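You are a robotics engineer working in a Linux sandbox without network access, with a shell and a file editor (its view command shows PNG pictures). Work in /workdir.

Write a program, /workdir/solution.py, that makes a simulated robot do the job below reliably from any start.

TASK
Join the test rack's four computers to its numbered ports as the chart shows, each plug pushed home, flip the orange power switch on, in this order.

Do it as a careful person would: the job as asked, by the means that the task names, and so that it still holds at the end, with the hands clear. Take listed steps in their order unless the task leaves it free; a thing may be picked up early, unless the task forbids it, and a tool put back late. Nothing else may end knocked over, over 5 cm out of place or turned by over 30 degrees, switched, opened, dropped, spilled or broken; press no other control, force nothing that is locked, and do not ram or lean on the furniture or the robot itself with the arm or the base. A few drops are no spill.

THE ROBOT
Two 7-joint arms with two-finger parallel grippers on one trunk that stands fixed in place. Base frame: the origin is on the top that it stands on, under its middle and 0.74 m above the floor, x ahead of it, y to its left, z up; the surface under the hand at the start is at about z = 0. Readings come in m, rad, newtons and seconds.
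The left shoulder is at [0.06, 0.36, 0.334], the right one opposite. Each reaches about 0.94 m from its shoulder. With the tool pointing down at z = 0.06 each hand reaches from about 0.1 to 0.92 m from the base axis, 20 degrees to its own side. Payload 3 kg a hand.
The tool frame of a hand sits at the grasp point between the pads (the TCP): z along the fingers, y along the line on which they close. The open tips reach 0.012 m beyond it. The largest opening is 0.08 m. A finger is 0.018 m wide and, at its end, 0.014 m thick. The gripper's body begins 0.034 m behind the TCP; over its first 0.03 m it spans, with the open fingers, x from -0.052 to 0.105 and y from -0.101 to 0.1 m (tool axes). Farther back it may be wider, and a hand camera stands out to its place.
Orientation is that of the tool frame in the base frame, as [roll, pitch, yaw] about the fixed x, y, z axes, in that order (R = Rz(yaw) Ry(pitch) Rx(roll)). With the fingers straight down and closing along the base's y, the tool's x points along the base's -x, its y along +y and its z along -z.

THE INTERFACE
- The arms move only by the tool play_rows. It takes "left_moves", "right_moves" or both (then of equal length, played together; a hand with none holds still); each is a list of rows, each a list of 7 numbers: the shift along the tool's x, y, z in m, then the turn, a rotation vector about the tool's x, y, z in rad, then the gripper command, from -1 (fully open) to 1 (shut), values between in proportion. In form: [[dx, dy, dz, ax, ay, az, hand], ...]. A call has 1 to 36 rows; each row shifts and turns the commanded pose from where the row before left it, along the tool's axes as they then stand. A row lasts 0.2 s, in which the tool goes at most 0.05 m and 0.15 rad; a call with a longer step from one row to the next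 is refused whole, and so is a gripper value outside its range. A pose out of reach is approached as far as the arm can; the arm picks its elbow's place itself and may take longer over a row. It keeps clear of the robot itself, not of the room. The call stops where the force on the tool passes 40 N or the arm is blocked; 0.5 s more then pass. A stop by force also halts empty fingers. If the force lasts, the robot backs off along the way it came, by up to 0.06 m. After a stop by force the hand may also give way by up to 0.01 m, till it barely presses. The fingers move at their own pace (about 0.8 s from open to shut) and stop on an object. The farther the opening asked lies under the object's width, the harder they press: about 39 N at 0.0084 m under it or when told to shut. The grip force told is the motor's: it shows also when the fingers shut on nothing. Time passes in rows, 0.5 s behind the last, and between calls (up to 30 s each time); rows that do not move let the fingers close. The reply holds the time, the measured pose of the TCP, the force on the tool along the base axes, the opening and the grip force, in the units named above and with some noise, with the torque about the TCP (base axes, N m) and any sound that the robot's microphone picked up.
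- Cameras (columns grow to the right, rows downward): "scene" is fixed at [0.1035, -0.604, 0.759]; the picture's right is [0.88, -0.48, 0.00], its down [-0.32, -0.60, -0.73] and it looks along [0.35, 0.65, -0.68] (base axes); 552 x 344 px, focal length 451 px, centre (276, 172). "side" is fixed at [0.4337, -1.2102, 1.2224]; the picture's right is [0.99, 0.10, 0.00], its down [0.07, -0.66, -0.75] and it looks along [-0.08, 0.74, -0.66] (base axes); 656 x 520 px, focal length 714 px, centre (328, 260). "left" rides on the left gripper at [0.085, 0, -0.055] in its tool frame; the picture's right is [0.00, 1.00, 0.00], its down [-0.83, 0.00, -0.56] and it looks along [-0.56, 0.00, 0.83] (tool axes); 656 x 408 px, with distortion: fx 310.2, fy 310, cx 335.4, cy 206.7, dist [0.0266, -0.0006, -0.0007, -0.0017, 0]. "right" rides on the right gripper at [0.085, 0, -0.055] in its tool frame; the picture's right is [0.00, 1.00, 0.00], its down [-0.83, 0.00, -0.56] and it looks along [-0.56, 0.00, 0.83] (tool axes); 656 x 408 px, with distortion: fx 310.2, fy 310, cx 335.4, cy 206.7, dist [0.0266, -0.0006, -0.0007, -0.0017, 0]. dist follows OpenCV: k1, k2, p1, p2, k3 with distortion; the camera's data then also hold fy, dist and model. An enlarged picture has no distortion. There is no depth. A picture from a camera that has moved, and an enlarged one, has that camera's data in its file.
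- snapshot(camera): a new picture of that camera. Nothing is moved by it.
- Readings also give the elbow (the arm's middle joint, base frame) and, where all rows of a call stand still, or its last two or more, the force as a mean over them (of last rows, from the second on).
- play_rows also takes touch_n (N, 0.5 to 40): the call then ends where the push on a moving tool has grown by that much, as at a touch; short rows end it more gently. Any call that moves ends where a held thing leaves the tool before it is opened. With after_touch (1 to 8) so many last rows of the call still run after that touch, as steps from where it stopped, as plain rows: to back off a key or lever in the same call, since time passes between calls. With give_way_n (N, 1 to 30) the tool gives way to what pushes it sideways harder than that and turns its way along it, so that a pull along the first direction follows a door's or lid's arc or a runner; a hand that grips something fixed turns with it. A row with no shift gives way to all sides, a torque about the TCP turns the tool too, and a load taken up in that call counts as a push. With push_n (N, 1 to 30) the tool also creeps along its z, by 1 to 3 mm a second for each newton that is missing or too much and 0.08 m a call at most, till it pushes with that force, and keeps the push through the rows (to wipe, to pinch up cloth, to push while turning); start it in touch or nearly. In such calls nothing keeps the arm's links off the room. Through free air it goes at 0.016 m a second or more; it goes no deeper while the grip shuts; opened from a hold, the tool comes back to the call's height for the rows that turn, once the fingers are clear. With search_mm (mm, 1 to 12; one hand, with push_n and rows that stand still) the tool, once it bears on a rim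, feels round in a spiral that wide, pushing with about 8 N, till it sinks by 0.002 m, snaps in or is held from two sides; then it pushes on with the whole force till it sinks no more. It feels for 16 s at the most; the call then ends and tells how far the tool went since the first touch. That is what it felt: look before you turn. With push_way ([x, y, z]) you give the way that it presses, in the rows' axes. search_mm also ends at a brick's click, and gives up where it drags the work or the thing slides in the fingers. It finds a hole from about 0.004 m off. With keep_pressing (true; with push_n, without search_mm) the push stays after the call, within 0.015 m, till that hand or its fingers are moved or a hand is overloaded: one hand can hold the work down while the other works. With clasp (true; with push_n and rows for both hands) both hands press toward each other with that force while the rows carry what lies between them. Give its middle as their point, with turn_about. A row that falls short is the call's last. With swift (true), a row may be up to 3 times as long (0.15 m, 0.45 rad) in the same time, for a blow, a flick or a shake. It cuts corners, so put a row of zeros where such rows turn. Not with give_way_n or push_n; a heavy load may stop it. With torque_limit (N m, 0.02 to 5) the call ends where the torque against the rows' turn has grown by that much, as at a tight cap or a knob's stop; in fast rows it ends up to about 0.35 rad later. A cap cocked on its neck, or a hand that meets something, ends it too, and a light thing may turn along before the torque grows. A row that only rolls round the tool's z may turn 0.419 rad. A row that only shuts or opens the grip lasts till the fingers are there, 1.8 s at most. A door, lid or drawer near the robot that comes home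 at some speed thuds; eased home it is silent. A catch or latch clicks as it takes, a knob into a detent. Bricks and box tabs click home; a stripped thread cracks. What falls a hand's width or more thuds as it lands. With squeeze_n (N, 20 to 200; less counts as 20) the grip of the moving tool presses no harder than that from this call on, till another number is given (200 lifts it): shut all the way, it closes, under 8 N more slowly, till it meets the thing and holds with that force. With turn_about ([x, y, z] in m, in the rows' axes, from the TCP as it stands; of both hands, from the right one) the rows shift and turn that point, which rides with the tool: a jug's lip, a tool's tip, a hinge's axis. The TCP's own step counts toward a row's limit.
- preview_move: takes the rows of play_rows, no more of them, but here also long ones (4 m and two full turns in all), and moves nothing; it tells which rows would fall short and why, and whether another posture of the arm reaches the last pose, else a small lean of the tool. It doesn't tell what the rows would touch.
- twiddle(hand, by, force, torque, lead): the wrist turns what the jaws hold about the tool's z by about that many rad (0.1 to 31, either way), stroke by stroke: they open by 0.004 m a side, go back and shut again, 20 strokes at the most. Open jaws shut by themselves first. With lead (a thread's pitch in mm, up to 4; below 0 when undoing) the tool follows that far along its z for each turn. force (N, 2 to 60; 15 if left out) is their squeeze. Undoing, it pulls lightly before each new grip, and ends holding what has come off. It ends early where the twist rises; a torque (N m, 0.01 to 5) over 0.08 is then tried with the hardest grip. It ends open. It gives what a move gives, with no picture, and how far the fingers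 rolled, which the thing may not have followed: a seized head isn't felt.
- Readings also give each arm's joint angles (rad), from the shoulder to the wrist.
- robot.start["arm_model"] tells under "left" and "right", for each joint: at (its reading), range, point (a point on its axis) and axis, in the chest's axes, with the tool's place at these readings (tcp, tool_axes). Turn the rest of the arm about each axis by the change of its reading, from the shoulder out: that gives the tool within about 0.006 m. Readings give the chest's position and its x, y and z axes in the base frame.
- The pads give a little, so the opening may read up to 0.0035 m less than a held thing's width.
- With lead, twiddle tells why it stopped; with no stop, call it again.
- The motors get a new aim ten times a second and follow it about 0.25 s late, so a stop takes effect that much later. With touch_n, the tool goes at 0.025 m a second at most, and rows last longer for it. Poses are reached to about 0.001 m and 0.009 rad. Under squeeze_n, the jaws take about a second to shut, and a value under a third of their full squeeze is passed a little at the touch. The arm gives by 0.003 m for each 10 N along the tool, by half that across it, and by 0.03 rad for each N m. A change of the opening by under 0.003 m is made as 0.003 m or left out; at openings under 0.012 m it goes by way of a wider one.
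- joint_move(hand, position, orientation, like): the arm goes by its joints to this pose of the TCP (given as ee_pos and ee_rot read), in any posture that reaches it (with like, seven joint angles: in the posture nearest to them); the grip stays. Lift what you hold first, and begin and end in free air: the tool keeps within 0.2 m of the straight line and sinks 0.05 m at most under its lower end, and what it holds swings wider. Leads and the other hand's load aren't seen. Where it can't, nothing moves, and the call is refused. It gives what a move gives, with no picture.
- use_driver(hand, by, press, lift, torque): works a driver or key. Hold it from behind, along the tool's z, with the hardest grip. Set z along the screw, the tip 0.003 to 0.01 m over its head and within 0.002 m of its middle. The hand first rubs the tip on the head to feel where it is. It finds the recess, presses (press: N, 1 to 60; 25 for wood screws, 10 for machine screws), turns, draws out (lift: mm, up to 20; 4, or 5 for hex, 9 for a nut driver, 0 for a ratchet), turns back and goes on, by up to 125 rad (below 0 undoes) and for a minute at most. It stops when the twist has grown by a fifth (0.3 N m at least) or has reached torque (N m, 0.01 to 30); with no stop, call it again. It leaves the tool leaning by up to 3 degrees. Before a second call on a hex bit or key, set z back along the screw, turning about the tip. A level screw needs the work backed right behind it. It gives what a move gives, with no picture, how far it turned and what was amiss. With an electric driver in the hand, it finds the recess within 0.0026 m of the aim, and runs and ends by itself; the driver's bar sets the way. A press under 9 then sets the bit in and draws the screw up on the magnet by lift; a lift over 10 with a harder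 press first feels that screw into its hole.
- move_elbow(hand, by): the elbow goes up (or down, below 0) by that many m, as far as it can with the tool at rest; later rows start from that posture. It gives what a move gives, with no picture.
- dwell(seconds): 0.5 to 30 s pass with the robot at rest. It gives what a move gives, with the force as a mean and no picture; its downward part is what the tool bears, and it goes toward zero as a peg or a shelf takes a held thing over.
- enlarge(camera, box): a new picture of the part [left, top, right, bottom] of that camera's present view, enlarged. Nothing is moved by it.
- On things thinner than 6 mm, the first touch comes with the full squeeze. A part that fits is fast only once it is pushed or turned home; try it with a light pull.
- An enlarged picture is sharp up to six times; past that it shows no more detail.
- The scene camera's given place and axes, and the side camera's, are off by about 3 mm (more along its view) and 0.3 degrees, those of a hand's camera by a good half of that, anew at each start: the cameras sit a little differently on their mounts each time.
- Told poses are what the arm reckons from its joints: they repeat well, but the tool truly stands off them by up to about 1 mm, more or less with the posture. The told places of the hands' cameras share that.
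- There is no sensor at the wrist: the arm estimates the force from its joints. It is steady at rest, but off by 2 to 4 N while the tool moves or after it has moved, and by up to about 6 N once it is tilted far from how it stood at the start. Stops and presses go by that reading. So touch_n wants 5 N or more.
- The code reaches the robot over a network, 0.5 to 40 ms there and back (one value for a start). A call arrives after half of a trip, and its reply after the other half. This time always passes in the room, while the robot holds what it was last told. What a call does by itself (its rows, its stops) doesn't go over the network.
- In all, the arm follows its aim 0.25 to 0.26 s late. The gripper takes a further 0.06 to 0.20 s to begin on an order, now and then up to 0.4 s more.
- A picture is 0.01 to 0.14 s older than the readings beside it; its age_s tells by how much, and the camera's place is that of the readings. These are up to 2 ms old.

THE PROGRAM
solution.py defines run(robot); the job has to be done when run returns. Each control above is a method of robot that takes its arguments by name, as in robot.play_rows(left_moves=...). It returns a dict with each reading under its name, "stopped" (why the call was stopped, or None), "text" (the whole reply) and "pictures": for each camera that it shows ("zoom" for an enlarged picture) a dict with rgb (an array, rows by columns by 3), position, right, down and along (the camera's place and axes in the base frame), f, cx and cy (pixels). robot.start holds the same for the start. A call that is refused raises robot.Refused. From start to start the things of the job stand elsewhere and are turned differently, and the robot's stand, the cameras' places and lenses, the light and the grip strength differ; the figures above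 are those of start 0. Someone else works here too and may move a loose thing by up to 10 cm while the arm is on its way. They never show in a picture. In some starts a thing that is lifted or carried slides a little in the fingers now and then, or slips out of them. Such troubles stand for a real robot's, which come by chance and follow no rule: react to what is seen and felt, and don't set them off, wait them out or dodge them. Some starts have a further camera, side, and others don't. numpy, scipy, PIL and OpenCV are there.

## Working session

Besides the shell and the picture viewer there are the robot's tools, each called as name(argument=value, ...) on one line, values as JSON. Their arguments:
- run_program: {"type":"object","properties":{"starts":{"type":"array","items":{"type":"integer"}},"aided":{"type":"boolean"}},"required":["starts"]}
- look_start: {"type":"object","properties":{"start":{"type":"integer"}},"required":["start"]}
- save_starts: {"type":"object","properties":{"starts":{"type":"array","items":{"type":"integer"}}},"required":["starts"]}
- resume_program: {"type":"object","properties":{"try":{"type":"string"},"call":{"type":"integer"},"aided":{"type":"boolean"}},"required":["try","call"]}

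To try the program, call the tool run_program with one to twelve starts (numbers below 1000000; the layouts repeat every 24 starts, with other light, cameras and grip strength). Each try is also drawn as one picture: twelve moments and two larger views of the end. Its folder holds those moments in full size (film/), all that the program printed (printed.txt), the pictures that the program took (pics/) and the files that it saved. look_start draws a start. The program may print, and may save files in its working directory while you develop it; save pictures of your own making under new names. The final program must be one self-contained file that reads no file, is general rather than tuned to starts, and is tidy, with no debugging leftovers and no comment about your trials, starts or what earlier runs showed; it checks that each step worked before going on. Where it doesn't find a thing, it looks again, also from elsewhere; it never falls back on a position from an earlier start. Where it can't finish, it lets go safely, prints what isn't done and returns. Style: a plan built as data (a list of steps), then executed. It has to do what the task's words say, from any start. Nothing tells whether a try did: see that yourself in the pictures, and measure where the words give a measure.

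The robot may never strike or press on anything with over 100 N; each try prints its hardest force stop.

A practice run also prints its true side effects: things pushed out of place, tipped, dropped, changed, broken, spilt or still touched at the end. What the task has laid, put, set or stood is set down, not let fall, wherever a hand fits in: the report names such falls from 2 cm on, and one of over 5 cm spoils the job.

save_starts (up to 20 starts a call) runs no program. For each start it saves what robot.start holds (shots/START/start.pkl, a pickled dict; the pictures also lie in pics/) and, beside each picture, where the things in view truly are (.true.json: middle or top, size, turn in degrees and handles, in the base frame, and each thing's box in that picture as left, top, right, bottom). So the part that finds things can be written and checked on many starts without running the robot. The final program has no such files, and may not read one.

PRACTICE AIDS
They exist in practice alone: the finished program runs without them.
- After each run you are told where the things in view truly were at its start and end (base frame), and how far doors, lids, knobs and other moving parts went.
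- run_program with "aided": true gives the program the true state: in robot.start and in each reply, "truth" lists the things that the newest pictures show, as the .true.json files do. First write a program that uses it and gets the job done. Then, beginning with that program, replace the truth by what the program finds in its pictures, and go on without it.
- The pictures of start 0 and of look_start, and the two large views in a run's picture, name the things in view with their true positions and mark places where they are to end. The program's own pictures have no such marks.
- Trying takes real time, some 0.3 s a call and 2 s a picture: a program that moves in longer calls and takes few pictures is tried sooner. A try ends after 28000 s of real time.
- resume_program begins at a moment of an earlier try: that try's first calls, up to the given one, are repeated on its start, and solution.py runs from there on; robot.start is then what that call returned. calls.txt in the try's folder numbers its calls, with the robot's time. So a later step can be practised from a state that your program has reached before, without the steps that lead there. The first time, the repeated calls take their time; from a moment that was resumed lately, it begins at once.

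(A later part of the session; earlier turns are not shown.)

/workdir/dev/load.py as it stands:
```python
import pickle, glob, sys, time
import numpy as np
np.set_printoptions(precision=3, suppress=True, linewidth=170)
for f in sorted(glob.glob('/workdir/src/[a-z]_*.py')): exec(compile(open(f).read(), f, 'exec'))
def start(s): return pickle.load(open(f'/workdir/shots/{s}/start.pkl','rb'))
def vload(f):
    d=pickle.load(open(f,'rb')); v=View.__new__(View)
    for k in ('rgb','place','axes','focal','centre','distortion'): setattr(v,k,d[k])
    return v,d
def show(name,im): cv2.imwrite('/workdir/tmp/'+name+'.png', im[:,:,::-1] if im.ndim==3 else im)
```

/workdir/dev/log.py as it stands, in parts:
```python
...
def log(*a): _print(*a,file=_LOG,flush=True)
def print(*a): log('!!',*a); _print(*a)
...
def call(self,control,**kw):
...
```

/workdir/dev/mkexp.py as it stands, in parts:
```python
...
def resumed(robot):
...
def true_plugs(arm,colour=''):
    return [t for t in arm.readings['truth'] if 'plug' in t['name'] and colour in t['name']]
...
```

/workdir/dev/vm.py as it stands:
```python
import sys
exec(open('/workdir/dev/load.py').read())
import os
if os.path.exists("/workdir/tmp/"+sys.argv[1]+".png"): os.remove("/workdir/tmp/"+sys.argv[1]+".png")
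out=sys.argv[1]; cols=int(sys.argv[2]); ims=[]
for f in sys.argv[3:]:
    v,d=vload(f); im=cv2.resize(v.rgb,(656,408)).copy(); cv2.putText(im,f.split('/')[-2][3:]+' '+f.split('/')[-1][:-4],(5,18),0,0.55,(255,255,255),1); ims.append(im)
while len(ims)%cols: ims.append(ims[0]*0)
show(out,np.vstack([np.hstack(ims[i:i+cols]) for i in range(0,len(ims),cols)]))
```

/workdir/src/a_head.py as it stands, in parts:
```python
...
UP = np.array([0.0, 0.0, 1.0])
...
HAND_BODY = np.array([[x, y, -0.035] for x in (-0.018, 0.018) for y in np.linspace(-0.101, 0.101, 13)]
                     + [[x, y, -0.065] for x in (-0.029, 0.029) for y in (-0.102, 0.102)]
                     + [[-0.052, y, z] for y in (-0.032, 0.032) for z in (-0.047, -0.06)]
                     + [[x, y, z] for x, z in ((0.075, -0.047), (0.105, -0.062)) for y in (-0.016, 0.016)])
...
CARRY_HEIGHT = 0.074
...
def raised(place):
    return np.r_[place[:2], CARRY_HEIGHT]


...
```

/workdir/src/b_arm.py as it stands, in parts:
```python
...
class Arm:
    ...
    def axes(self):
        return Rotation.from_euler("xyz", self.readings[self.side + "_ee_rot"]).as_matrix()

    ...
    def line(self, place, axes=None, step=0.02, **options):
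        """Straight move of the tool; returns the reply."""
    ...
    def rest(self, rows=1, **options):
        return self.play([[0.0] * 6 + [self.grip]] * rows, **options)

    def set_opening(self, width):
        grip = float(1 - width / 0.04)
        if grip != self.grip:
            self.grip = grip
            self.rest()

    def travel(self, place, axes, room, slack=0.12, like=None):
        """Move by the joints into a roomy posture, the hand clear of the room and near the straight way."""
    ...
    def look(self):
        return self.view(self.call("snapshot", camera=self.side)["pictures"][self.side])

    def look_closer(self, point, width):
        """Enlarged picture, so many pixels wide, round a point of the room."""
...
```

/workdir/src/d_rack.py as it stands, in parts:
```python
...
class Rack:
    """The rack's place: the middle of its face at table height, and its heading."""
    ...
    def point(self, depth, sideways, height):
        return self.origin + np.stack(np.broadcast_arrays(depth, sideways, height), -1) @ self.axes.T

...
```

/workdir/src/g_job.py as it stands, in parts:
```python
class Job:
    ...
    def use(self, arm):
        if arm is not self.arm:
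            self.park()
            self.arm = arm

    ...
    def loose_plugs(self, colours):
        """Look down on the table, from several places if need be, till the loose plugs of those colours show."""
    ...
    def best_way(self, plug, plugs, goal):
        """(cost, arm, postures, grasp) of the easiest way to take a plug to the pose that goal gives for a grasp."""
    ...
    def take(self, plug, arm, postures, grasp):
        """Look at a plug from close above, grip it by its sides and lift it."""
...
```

```bash
cd /workdir; cat > dev/e18.py <<'E'
def ft(arm,colour):
    return [(np.round(np.array(t['centre'])*1e3),t['foot_top_z']) for t in true_plugs(arm,colour) if t['centre'][0]<0.39]
def tumble(job,colour,sign,over,rel,sideways):
    rack=job.rack
    ps=job.loose_plugs([colour]); p=[q for q in ps if q.colour==colour][0]
    job.arm.look_closer(p.place,110); log('BEFORE',ft(job.arm,colour))
    arm=job.arms[sign>0]; arms=job.arms
    job.use(arm); job.arms=[arm]
    spot=rack.point(-0.125,sideways,0.0165)
    cost,*way=job.best_way(p,ps,lambda g:(spot,g.axes(rack.heading)) if g.skew==0 and g.roll==0 and g.tilt<0.1 else None)
    job.arms=arms
    try: job.take(p,*way)
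    except Trouble as e: print(e, arm.opening)
    g=way[-1]
    arm.travel(raised(spot),g.axes(rack.heading),job.room,slack=0.015,like=way[1][1])
    def pose(roll):
        ax=g.axes(rack.heading,roll); z=0.006-(HAND_BODY@ax.T)[:,2].min()
        return np.r_[spot[:2],max(z,0.03)],ax
    for r in np.linspace(0,over,5)[1:]:
        pl,ax=pose(sign*r); pl[2]=max(pl[2]+0.008,CARRY_HEIGHT); arm.line(pl,ax)
    arm.call('snapshot',camera='scene'); arm.look()
    pl,ax=pose(sign*(over+rel)/2); arm.line(pl+0.015*UP,ax)
    pl,ax=pose(sign*rel); arm.line(pl+0.015*UP,ax); arm.line(pl,step=0.005,touch_n=8)
    arm.look(); log('HELD',ft(arm,colour))
    job.set_down_at=None
    arm.set_opening(0.026); arm.rest(2); arm.look(); log('FREE',ft(arm,colour))
    arm.line(arm.aim-0.03*arm.aim_axes[:,2]+0.02*UP); arm.line(arm.aim+0.02*UP,g.axes(rack.heading))
    ps=job.loose_plugs([colour]); p=[q for q in ps if q.colour==colour][0]
    job.arm.look_closer(p.place,110); log('AFTER',ft(job.arm,colour))
def run(robot):
    job=resumed(robot); arm=job.arm; job.rack=rack=Rack(np.array([0.41535,0.06407,0]),-0.0008)
    job.seated={1: 'yellow', 8: 'blue', 9: 'green', 0: 'red', 2: 'yellow'}
    job.wiring={'yellow':(1,2),'blue':(8,7),'green':(9,4),'red':(0,6)}
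    tumble(job,'green',1,1.5,0.6,-0.03)
E
python dev/mkexp.py dev/e18.py 34
```

```text
(no output)
```

resume_program(try="021_start34", call=237, aided=true)

```text
start 34: the program ran to its end; ended at 421 s after 35 calls; force stops 0; side effects: none; picture: runs/027_start34/film.png
truly, at the start (base frame, m): red patch lead middle [0.289, 0.208, 0.003]; red plug middle [0.22, 0.1, 0.006], turned 158.0 degrees; red plug middle [0.261, 0.083, 0.006], turned 157.0 degrees; yellow patch lead middle [0.375, 0.224, 0.003]; yellow plug middle [0.333, 0.107, 0.006], turned 164.0 degrees; yellow plug middle [0.375, 0.094, 0.006], turned 164.0 degrees; green patch lead middle [0.159, -0.148, 0.003]; green plug middle [0.2, -0.027, 0.006], turned -29.0 degrees; green plug middle [0.239, -0.048, 0.006], turned -29.0 degrees; blue patch lead middle [0.329, -0.187, 0.003]; blue plug middle [0.309, -0.074, 0.006], turned -3.0 degrees; blue plug middle [0.353, -0.077, 0.006], turned -3.0 degrees; orange power switch middle [0.436, -0.021, 0.089], slid to 0.0 (shut 0.0, open 0.016); patch chart middle [0.625, 0.008, 0.187], turned -91.0 degrees; air station hood middle [0.325, -0.32, 0.032], turned -90.0 degrees; air station base middle [0.325, -0.32, 0.024], turned -90.0 degrees
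truly, at the end (base frame, m): red patch lead middle [0.243, 0.289, 0.012]; red plug middle [0.208, 0.145, 0.006], turned -174.0 degrees; red plug middle [0.405, 0.281, 0.048], turned -90.0 degrees; yellow patch lead middle [0.3, 0.228, 0.026]; yellow plug middle [0.404, 0.145, 0.048], turned -90.0 degrees; yellow plug middle [0.404, 0.211, 0.048], turned -90.0 degrees; green patch lead middle [0.261, -0.102, 0.025]; green plug middle [0.404, -0.151, 0.048], turned -90.0 degrees; green plug middle [0.287, 0.043, 0.007], turned 0.0 degrees; blue patch lead middle [0.295, -0.165, 0.013]; blue plug middle [0.264, -0.059, 0.006], turned 2.0 degrees; blue plug middle [0.404, -0.081, 0.048], turned -90.0 degrees; orange power switch middle [0.436, -0.021, 0.089], slid to 0.0 (shut 0.0, open 0.016); patch chart middle [0.625, 0.008, 0.187], turned -91.0 degrees; air station hood middle [0.325, -0.32, 0.032], turned -90.0 degrees
truly, parts that move: orange power switch slides from 0 (shut) to 16 (open) mm: 0 at the start, 0 to 0 on the way, 0 at the end
the green plug is not held by its sides 0.011
```

```bash
cd /workdir; cut -c1-150 runs/027_start34/log.txt | grep -v PIC | tail -32; python dev/vm.py m 3 runs/027_start34/v00[1-7]*.pkl; python - <<'E'
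import cv2,glob,numpy as np
m=cv2.imread('/workdir/tmp/m.png'); s=cv2.imread(sorted(glob.glob('/workdir/runs/027_start34/pics/*scene.png'))[-1]); m[-408:,-656:]=cv2.resize(s,(656,408)); cv2.imwrite('/workdir/tmp/m.png',cv2.resize(m,None,fx=.75,fy=.75,interpolation=cv2.INTER_AREA))
E
```

```text
  384 r play_ 315.1 63.9 270.3 F 0 1 -0 w79.8  
< loose_plugs [b(264,-60|97|0.96) g(238,2|89|0.82) r(208,144|-84|0.96)]
BEFORE [(array([238.,   3.,   7.]), [0.0, 0.014])]
  386 r joint 449.3 -361.3 500.6 F 0 4 -0 w79.8 [-0.0, -0.5, 0.0, 2.2, 0.0, 1.5, -0.0] 
> take g(238,2|89|0.82) left [. .] G(sk0.0 t0.05 r0.00 a-3 o25 REV)
  387 l play_ 450.1 360.2 499.7 F 1 -1 2 w25.3  
  389 l joint 343.9 179.5 317.5 F 1 -0 1 w25.3 [0.6, -0.6, -0.1, 2.6, -0.0, 1.2, -0.2] 
  391 l joint 238.4 -1.8 74.1 F 2 0 0 w25.3 [1.2, 0.2, -0.1, 2.7, -0.0, 0.3, -0.4] 
  392 l play_ 238.1 -0.8 47.0 F -0 -0 1 w25.3  
  393 l play_ 237.9 -1.3 29.8 F 0 -0 2 w25.3  
  394 l play_ 238.4 -0.5 16.4 F 2 -0 3 w25.3  
  395 l play_ 238.4 -0.5 16.4 F 3 -0 2 w11.0  
  397 l play_ 237.7 -0.5 74.5 F 0 0 -2 w11.0  
!! the green plug is not held by its sides 0.011
  400 l joint 290.8 33.8 73.8 F -0 -2 1 w11.0 [0.8, 0.2, 0.1, 2.7, -0.3, 0.2, -2.0] 
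  401 l play_ 290.0 33.9 74.2 F -0 -0 0 w11.0  
  403 l play_ 290.3 34.3 73.7 F 1 1 1 w11.0  
  404 l play_ 290.6 34.3 91.1 F 1 -0 1 w11.0  
  406 l play_ 290.0 33.9 112.5 F 0 -1 2 w11.0  
  407 l play_ 289.9 33.5 91.0 F -1 0 4 w11.0  
  409 l play_ 290.0 34.7 50.5 F 0 -0 1 w11.0  
  410 l play_ 290.3 34.1 34.9 F 0 -2 2 w11.0  
HELD [(array([294.,  39.,  27.]), [0.018, 0.036])]
  411 l play_ 290.3 34.2 34.9 F 0 -2 2 w26.1  
  412 l play_ 290.3 34.2 34.9 F 1 -2 2 w26.1  
FREE [(array([287.,  43.,   7.]), [0.0, 0.014])]
  413 l play_ 289.0 18.0 80.1 F -1 -0 1 w26.1  
  416 l play_ 288.5 17.8 100.4 F 0 -0 -0 w26.1  
  420 l joint 315.4 64.4 270.3 F 0 -1 -0 w26.1 [0.6, -0.2, 0.1, 2.4, 0.3, 1.2, 0.6] 
  421 l play_ 315.4 64.4 270.2 F 0 -1 -0 w80.0  
< loose_plugs [g(287,44|63|0.80) b(263,-58|91|0.96) r(208,146|-85|0.95)]
AFTER [(array([287.,  43.,   7.]), [0.0, 0.014])]
```

View /workdir/tmp/m.png

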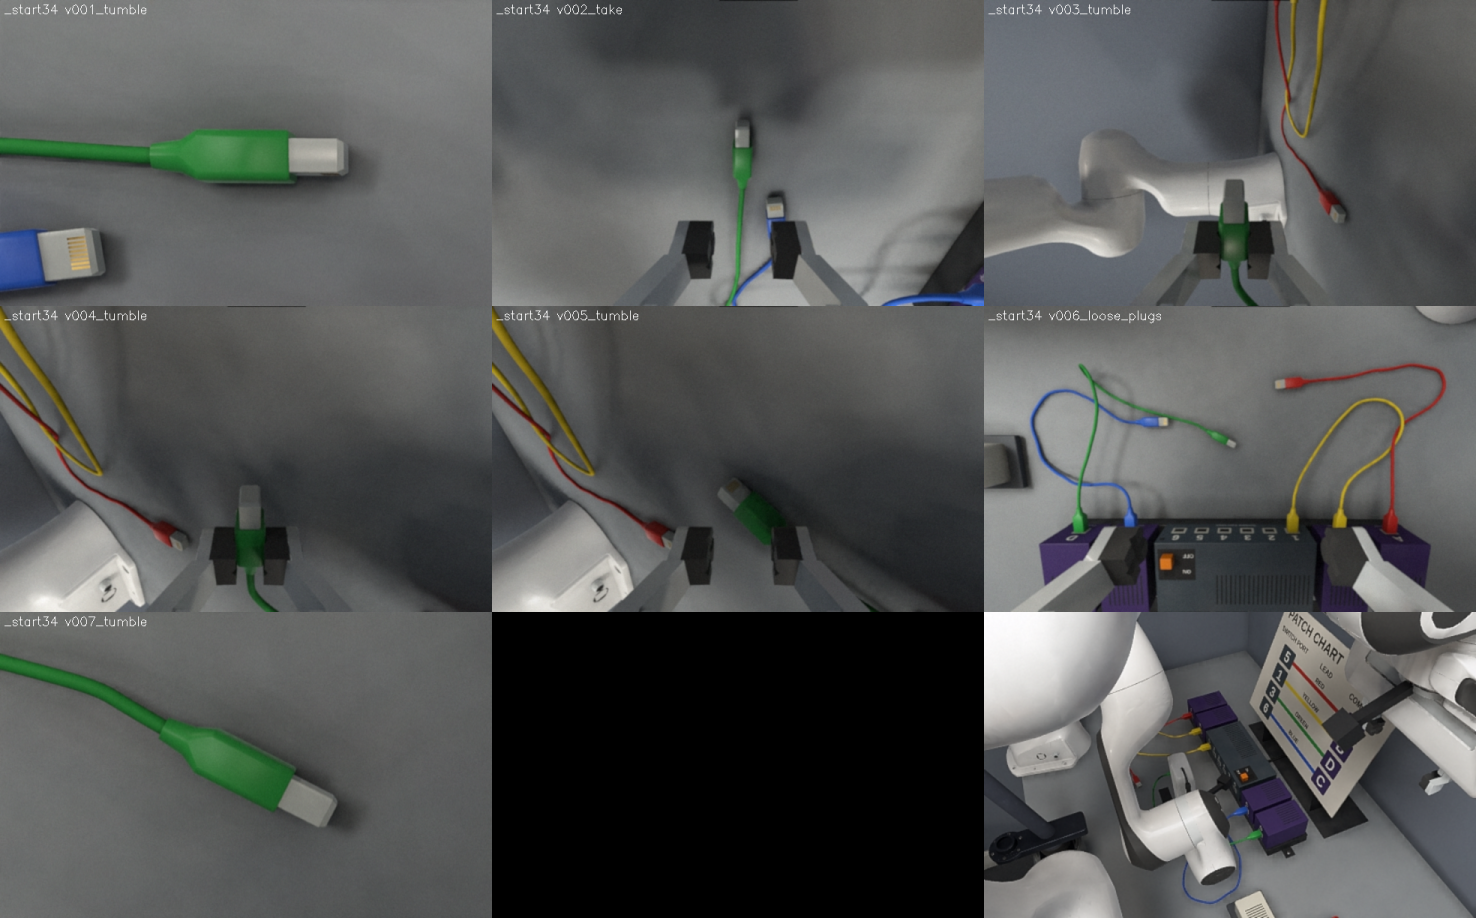

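```bash
cd /workdir; sed -i "s/tumble(job,'green',1,1.5,0.6,-0.03)/tumble(job,'green',-1,1.5,0.6,-0.03)/" dev/e18.py; python dev/mkexp.py dev/e18.py 34
```

```text
(no output)
```

resume_program(try="021_start34", call=237, aided=true)

```text
start 34: the program ran to its end; ended at 416 s after 33 calls; force stops 0; side effects: none; picture: runs/028_start34/film.png
truly, at the start (base frame, m): red patch lead middle [0.289, 0.208, 0.003]; red plug middle [0.22, 0.1, 0.006], turned 158.0 degrees; red plug middle [0.261, 0.083, 0.006], turned 157.0 degrees; yellow patch lead middle [0.375, 0.224, 0.003]; yellow plug middle [0.333, 0.107, 0.006], turned 164.0 degrees; yellow plug middle [0.375, 0.094, 0.006], turned 164.0 degrees; green patch lead middle [0.159, -0.148, 0.003]; green plug middle [0.2, -0.027, 0.006], turned -29.0 degrees; green plug middle [0.239, -0.048, 0.006], turned -29.0 degrees; blue patch lead middle [0.329, -0.187, 0.003]; blue plug middle [0.309, -0.074, 0.006], turned -3.0 degrees; blue plug middle [0.353, -0.077, 0.006], turned -3.0 degrees; orange power switch middle [0.436, -0.021, 0.089], slid to 0.0 (shut 0.0, open 0.016); patch chart middle [0.625, 0.008, 0.187], turned -91.0 degrees; air station hood middle [0.325, -0.32, 0.032], turned -90.0 degrees; air station base middle [0.325, -0.32, 0.024], turned -90.0 degrees
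truly, at the end (base frame, m): red patch lead middle [0.243, 0.289, 0.012]; red plug middle [0.208, 0.145, 0.006], turned -174.0 degrees; red plug middle [0.405, 0.281, 0.048], turned -90.0 degrees; yellow patch lead middle [0.3, 0.228, 0.026]; yellow plug middle [0.404, 0.145, 0.048], turned -90.0 degrees; yellow plug middle [0.404, 0.211, 0.048], turned -90.0 degrees; green patch lead middle [0.268, -0.106, 0.014]; green plug middle [0.404, -0.151, 0.048], turned -90.0 degrees; green plug middle [0.304, 0.028, 0.006], turned -45.0 degrees; blue patch lead middle [0.295, -0.167, 0.013]; blue plug middle [0.272, -0.065, 0.006], turned -3.0 degrees; blue plug middle [0.404, -0.081, 0.048], turned -90.0 degrees; orange power switch middle [0.436, -0.021, 0.089], slid to 0.0 (shut 0.0, open 0.016); patch chart middle [0.625, 0.008, 0.187], turned -91.0 degrees; air station hood middle [0.325, -0.32, 0.032], turned -90.0 degrees
truly, parts that move: orange power switch slides from 0 (shut) to 16 (open) mm: 0 at the start, 0 to 0 on the way, 0 at the end
the green plug is not held by its sides 0.011
```

```bash
cd /workdir; R=$(ls -d runs/* | tail -1); cut -c1-150 $R/log.txt | grep -v PIC | tail -20; python dev/vm.py m 3 $R/v00[3-7]*.pkl; python - $R <<'E'
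import cv2,glob,sys,numpy as np
m=cv2.imread('/workdir/tmp/m.png'); s=cv2.imread(sorted(glob.glob(sys.argv[1]+'/pics/*scene.png'))[-1]); m[-408:,-656:]=cv2.resize(s,(656,408)); cv2.imwrite('/workdir/tmp/m.png',cv2.resize(m,None,fx=.7,fy=.7,interpolation=cv2.INTER_AREA))
E
```

```text
  394 r play_ 237.2 0.5 74.0 F 1 1 -2 w11.0  
!! the green plug is not held by its sides 0.011
  397 r joint 290.8 34.1 74.4 F 0 1 0 w11.0 [1.2, 0.3, -0.1, 2.6, -0.0, 0.3, 1.1] 
  398 r play_ 289.9 34.2 74.2 F -0 -0 -0 w11.0  
  400 r play_ 290.2 34.1 74.2 F 0 -1 -1 w11.0  
  401 r play_ 290.1 34.2 90.9 F 0 -0 -1 w11.0  
  403 r play_ 290.1 33.9 112.6 F 1 -1 -1 w11.0  
  404 r play_ 290.1 34.3 91.6 F 1 0 0 w11.0  
  406 r play_ 290.2 34.2 50.0 F 2 -0 1 w11.0  
  407 r play_ 290.0 34.1 35.6 F 1 1 0 w11.0  
HELD [(array([291.,  30.,  28.]), [0.019, 0.037])]
  408 r play_ 290.0 34.1 35.5 F 1 1 0 w26.1  
  409 r play_ 290.0 34.1 35.5 F 1 1 0 w26.1  
FREE [(array([304.,  28.,   6.]), [0.0, 0.013])]
  410 r play_ 288.3 51.2 80.1 F 0 1 -1 w26.1  
  412 r play_ 288.9 50.2 100.2 F 0 0 2 w26.1  
  415 r joint 315.4 64.1 270.0 F 0 3 -1 w26.1 [0.2, 0.1, 0.7, 2.1, 0.3, 1.2, 0.8] 
  416 r play_ 315.5 64.1 270.0 F -0 3 -1 w80.0  
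< loose_plugs [g(304,27|45|0.93) b(271,-65|87|0.96) r(209,144|-84|0.96)]
AFTER [(array([304.,  28.,   6.]), [0.0, 0.013])]
```

View /workdir/tmp/m.png

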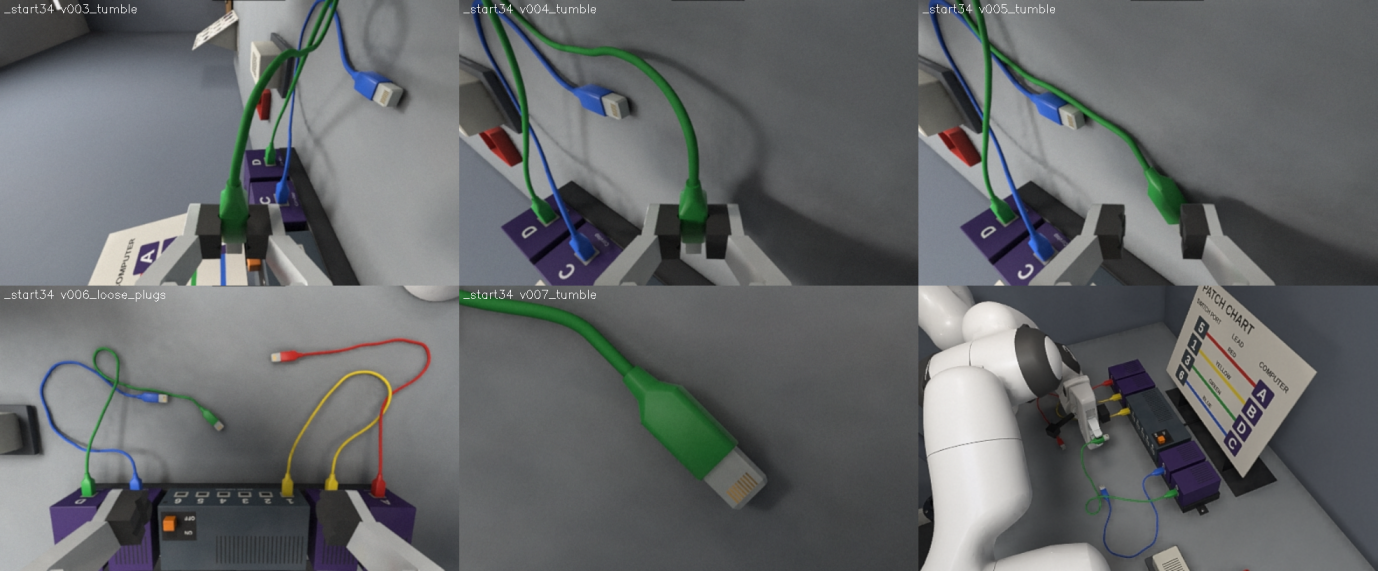

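```bash
cd /workdir; grep -E "^> (take|plug_in)|^< loose" runs/021_start34/log.txt | cut -c1-210 | sed -n 8,26p; python dev/vm.py m 3 $(ls runs/021_start34/v0{17,2[0-9],3[0-4]}_loose*.pkl 2>/dev/null | head -6); python -c "
import cv2
m=cv2.imread('/workdir/tmp/m.png'); cv2.imwrite('/workdir/tmp/m.png',cv2.resize(m,None,fx=.8,fy=.8,interpolation=cv2.INTER_AREA))"
```

```text
> take b(309,-75|87|0.94) right [. .] G(sk0.0 t0.05 r-0.12 a-3 o25)
< loose_plugs [b(353,-77|88|0.94) y(286,118|-130|0.89) b(259,-80|102|0.95) y(244,143|-124|0.96) g(239,-48|61|0.94) g(201,-27|61|0.93) r(169,11|-121|0.97) r(128,30|-128|0.96)]
< loose_plugs [b(296,-76|108|0.94) y(286,117|-130|0.89) b(259,-80|102|0.95) y(244,142|-122|0.96) g(240,-48|61|0.94) g(201,-27|61|0.93) r(170,11|-122|0.97) r(128,29|-128|0.96)]
> plug_in yellow 1
< loose_plugs [b(296,-76|108|0.94) y(286,117|-130|0.89) b(259,-80|102|0.95) y(244,142|-122|0.96) g(240,-48|61|0.95) g(201,-27|62|0.93) r(170,11|-122|0.97) r(128,29|-128|0.96)]
> take y(286,117|-130|0.89) right [. .] G(sk0.0 t0.25 r0.00 a-3 o25 REV)
> plug_in blue 8
< loose_plugs [b(296,-76|108|0.95) b(259,-80|102|0.95) y(242,146|-93|0.98) g(240,-48|61|0.94) g(201,-27|62|0.93) r(170,11|-123|0.97) r(129,29|-128|0.96)]
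> take b(296,-76|108|0.95) right [. .] G(sk0.0 t0.05 r0.00 a-3 o21)
> plug_in green 9
< loose_plugs [b(257,-76|68|0.95) y(242,146|-92|0.97) g(240,-48|61|0.94) g(201,-26|61|0.93) r(170,11|-123|0.97) r(128,29|-128|0.97)]
> take g(201,-26|61|0.93) right [. .] G(sk0.0 t0.05 r0.00 a-3 o25)
> plug_in red 0
< loose_plugs [b(262,-65|94|0.95) g(249,-60|-85|0.80) y(242,146|-92|0.97) r(170,11|-123|0.97) r(129,29|-128|0.96)]
> take r(170,11|-123|0.97) right [. .] G(sk0.0 t0.25 r0.00 a-3 o25 REV)
> plug_in yellow 2
< loose_plugs [b(262,-65|96|0.95) g(250,-61|-86|0.80) y(242,145|-90|0.91) r(208,150|-83|0.96)]
< loose_plugs [b(261,-65|96|0.96) g(249,-61|-85|0.81) y(239,178|-90|0.94) r(208,150|-84|0.96)]
> take y(239,178|-90|0.94) right [. .] G(sk0.0 t0.05 r0.00 a-3 o21 REV)
```

View /workdir/tmp/m.png

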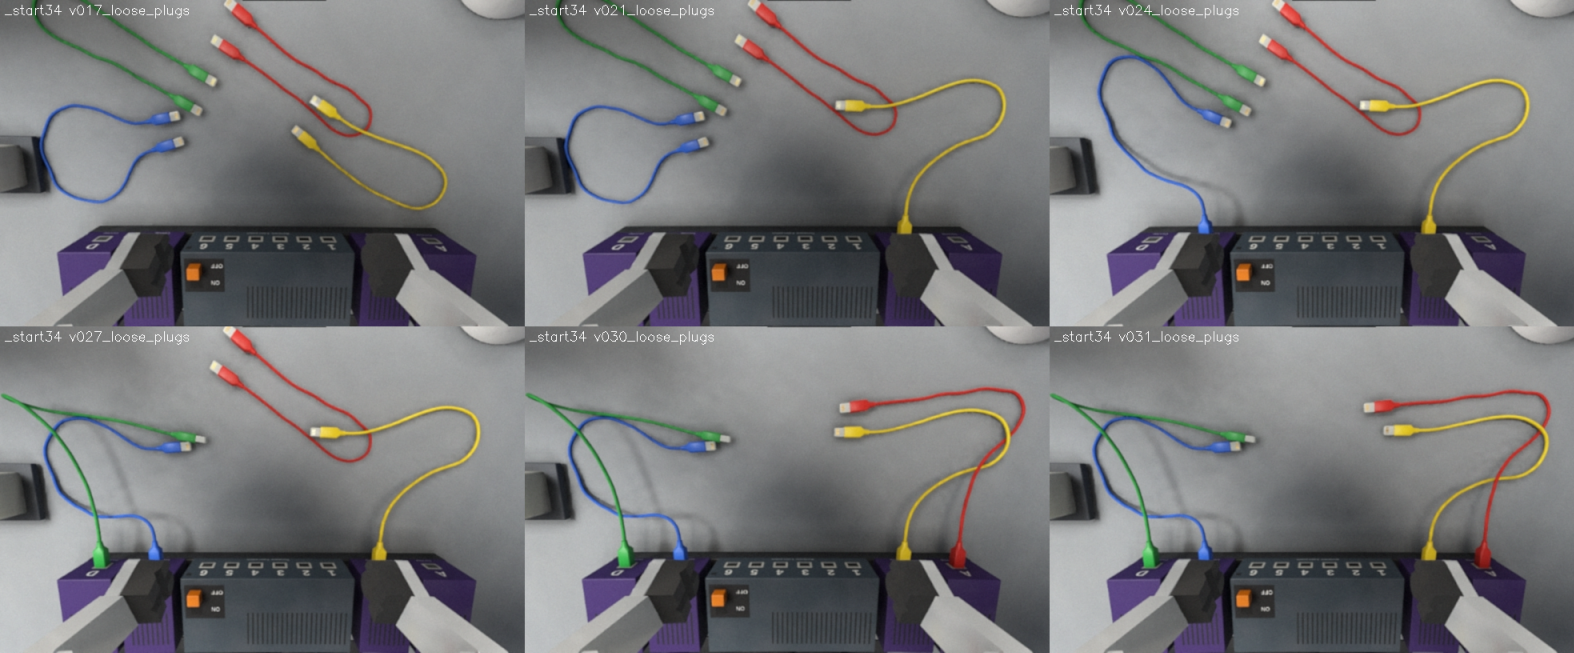

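```bash
cd /workdir; python - <<'E'
s=open('/workdir/dev/e18.py').read()
s=s[:s.index('def run(robot)')]+'''def run(robot):
    job=resumed(robot); arm=job.arm; job.rack=rack=Rack(np.array([0.4145,0.065,0]),0.0)
    job.seated={1:'yellow',8:'blue',9:'green',0:'red'}
    job.wiring={'yellow':(1,2),'blue':(8,7),'green':(9,4),'red':(0,6)}
    tumble(job,'yellow',-1,1.5,0.6,0.03)
'''
open('/workdir/dev/e19.py','w').write(s)
E
python dev/mkexp.py dev/e19.py 0
```

```text
(no output)
```

resume_program(try="018_start0", call=272, aided=true)

```text
start 0: the program ran to its end; ended at 453 s after 33 calls; force stops 0; side effects: none; picture: runs/029_start0/film.png
truly, at the start (base frame, m): red patch lead middle [0.223, 0.264, 0.003]; red plug middle [0.197, 0.14, 0.006], turned 176.0 degrees; red plug middle [0.24, 0.135, 0.006], turned 179.0 degrees; yellow patch lead middle [0.282, 0.273, 0.004]; yellow plug middle [0.336, 0.154, 0.006], turned -146.0 degrees; yellow plug middle [0.37, 0.183, 0.006], turned -150.0 degrees; green patch lead middle [0.185, -0.142, 0.003]; green plug middle [0.184, -0.013, 0.006], turned -9.0 degrees; green plug middle [0.227, -0.021, 0.006], turned -9.0 degrees; blue patch lead middle [0.27, -0.153, 0.003]; blue plug middle [0.297, -0.027, 0.006], turned -22.0 degrees; blue plug middle [0.338, -0.044, 0.006], turned -22.0 degrees; orange power switch middle [0.436, -0.021, 0.089], slid to 0.0 (shut 0.0, open 0.016); patch chart middle [0.644, -0.033, 0.187], turned -91.0 degrees; air station hood middle [0.325, -0.32, 0.032], turned -90.0 degrees; scrap tray middle [0.44, -0.412, 0.011], turned -90.0 degrees
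truly, at the end (base frame, m): red patch lead middle [0.229, 0.22, 0.019]; red plug middle [0.163, 0.044, 0.006], turned 168.0 degrees; red plug middle [0.404, 0.281, 0.048], turned -90.0 degrees; yellow patch lead middle [0.275, 0.215, 0.02]; yellow plug middle [0.292, 0.078, 0.009], turned 36.0 degrees; yellow plug middle [0.404, 0.211, 0.048], turned -90.0 degrees; green patch lead middle [0.238, -0.163, 0.014]; green plug middle [0.184, -0.013, 0.006], turned -1.0 degrees; green plug middle [0.404, -0.151, 0.049], turned -90.0 degrees; blue patch lead middle [0.267, -0.115, 0.014]; blue plug middle [0.269, 0.022, 0.006], turned -18.0 degrees; blue plug middle [0.404, -0.081, 0.048], turned -90.0 degrees; orange power switch middle [0.436, -0.021, 0.089], slid to 0.0 (shut 0.0, open 0.016); patch chart middle [0.644, -0.033, 0.187], turned -91.0 degrees
truly, parts that move: orange power switch slides from 0 (shut) to 16 (open) mm: 0 at the start, 0 to 0 on the way, 0 at the end
the yellow plug is not held by its sides 0.0111
```

```bash
cd /workdir; R=$(ls -d runs/* | tail -1); cut -c1-150 $R/log.txt | grep -E "^(HELD|FREE|AFTER|BEFORE|<|>|!)"; python dev/vm.py m 3 $R/v00[014-7]*.pkl; python - $R <<'E'
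import cv2,glob,sys,numpy as np
m=cv2.imread('/workdir/tmp/m.png'); cv2.imwrite('/workdir/tmp/m.png',cv2.resize(m,None,fx=.7,fy=.7,interpolation=cv2.INTER_AREA))
E
```

```text
< loose_plugs [y(296,130|-102|0.90) b(270,21|72|0.97) g(186,-14|89|0.93) r(167,136|-101|0.96)]
BEFORE [(array([296., 131.,   7.]), [0.0, 0.014])]
> take y(296,130|-102|0.90) right [. .] G(sk0.0 t0.05 r0.00 a-3 o25 REV)
!! the yellow plug is not held by its sides 0.0111
HELD [(array([291.,  90.,  27.]), [0.017, 0.038])]
FREE [(array([292.,  78.,   9.]), [0.0, 0.018])]
< loose_plugs [y(293,78|-53|0.99) b(269,21|73|0.96) g(185,-14|90|0.94) r(164,43|-102|0.96)]
AFTER [(array([292.,  78.,   9.]), [0.0, 0.018])]
```

View /workdir/tmp/m.png

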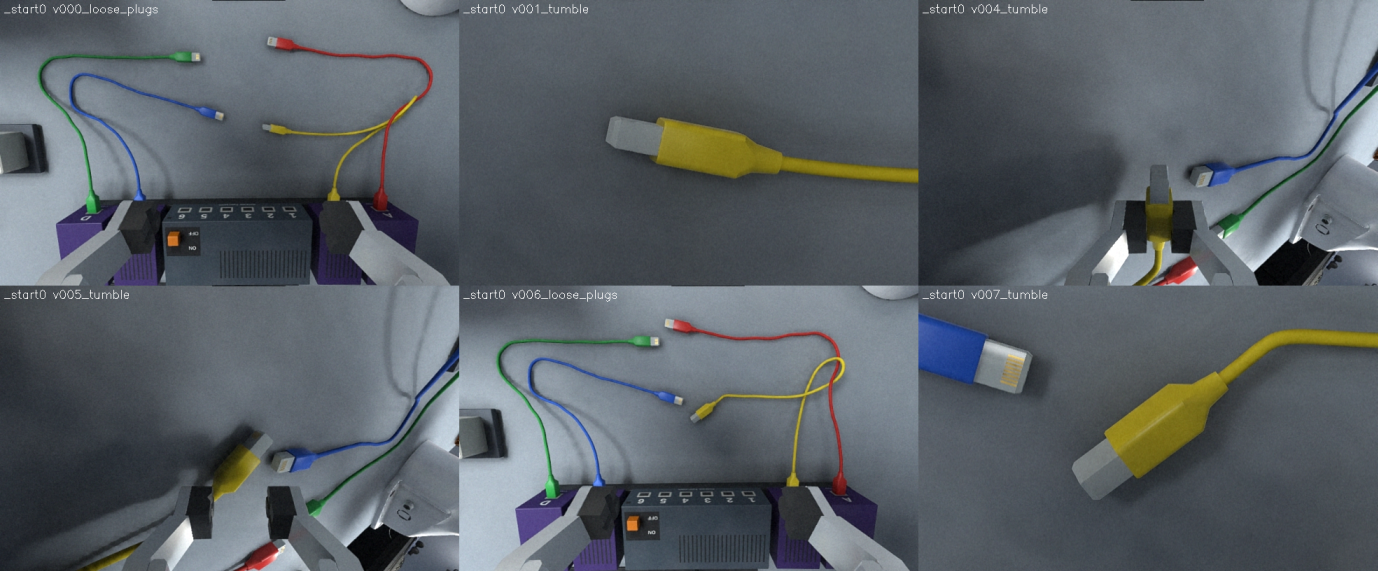

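```bash
cd /workdir; grep -E "^> (take|draw)|^< loose" runs/021_start33/log.txt | cut -c1-190 | sed -n 3,21p; python dev/vm.py m 3 $(ls runs/021_start33/v0*_loose*.pkl | sed -n '1p;3p;4p;5p;6p;8p'); python -c "
import cv2
m=cv2.imread('/workdir/tmp/m.png'); cv2.imwrite('/workdir/tmp/m.png',cv2.resize(m,None,fx=.7,fy=.7,interpolation=cv2.INTER_AREA))"
```

```text
< loose_plugs [b(363,-131|118|0.95) y(353,62|-112|0.95) b(324,-152|118|0.96) y(312,77|-112|0.94) r(246,44|-109|0.96) g(205,-69|85|0.95) r(205,58|-109|0.96) g(162,-77|107|0.93)]
> draw_back S(0.8 [ 343. -146.   20.]->[ 311. -159.   18.] top0) .
< loose_plugs [b(362,-131|118|0.96) y(353,61|-111|0.95) y(312,77|-110|0.94) b(292,-153|132|0.96) r(245,44|-109|0.96) g(204,-69|85|0.95) r(204,57|-109|0.96) g(161,-78|107|0.94)]
> take b(292,-153|132|0.96) left [. .] G(sk0.0 t0.05 r0.00 a-3 o25)
< loose_plugs [b(359,-127|112|0.95) y(351,62|-111|0.95) y(310,78|-111|0.94) r(244,44|-109|0.96) b(226,-150|158|0.95) g(203,-70|85|0.95) r(202,58|-109|0.96) g(160,-78|106|0.94)]
> take b(226,-150|158|0.95) left [. .] G(sk0.0 t0.05 r0.00 a-3 o25)
< loose_plugs [b(374,-116|81|0.95) y(352,62|-112|0.95) y(311,78|-111|0.93) b(258,-56|126|0.97) r(244,44|-109|0.97) g(203,-69|85|0.95) r(202,58|-109|0.96) g(161,-77|107|0.94)]
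> take b(258,-56|126|0.97) right [. .] G(sk0.0 t0.05 r0.00 a-3 o25)
< loose_plugs [b(379,-113|53|0.94) y(353,61|-111|0.94) y(312,78|-111|0.93) r(246,44|-109|0.96) g(205,-70|85|0.87) r(204,58|-109|0.96) b(202,-3|132|0.97) g(162,-77|108|0.92)]
> take b(202,-3|132|0.97) right [. .] G(sk0.0 t0.05 r0.00 a-3 o25)
< loose_plugs [b(380,-113|51|0.94) y(354,61|-112|0.95) y(313,78|-111|0.93) r(246,44|-109|0.97) g(205,-69|85|0.90) r(205,57|-109|0.95) b(189,-11|136|0.97) g(162,-76|105|0.83)]
> take b(189,-11|136|0.97) right [. .] G(sk0.0 t0.05 r0.00 a-3 o25)
< loose_plugs [b(379,-113|51|0.95) y(353,62|-112|0.93) y(313,78|-111|0.94) r(246,44|-109|0.96) g(204,-69|86|0.93) r(204,59|-110|0.96) b(180,-12|140|0.97) g(160,-72|101|0.80)]
> take b(180,-12|140|0.97) right [. .] G(sk0.0 t0.05 r0.00 a-3 o25)
< loose_plugs [b(379,-113|51|0.95) y(353,62|-111|0.95) y(312,78|-111|0.93) r(246,44|-109|0.97) g(204,-70|85|0.94) r(204,58|-109|0.95) b(167,-9|150|0.96) g(161,-69|93|0.77)]
> take b(167,-9|150|0.96) right [. .] G(sk0.0 t0.05 r0.00 a-3 o25)
< loose_plugs [b(378,-113|51|0.95) y(353,61|-112|0.93) y(312,77|-111|0.93) r(245,44|-109|0.96) g(204,-70|86|0.95) r(204,58|-109|0.95) b(172,7|150|0.97) g(162,-79|106|0.72)]
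> draw_back S(3.1 [ 393. -127.   22.]->[ 315. -111.   18.] top0) .
< loose_plugs [y(353,61|-112|0.95) b(324,-73|62|0.96) y(313,78|-111|0.94) r(246,44|-109|0.97) g(205,-70|85|0.96) r(205,58|-109|0.96) b(175,6|134|0.97) g(162,-78|106|0.91)]
```

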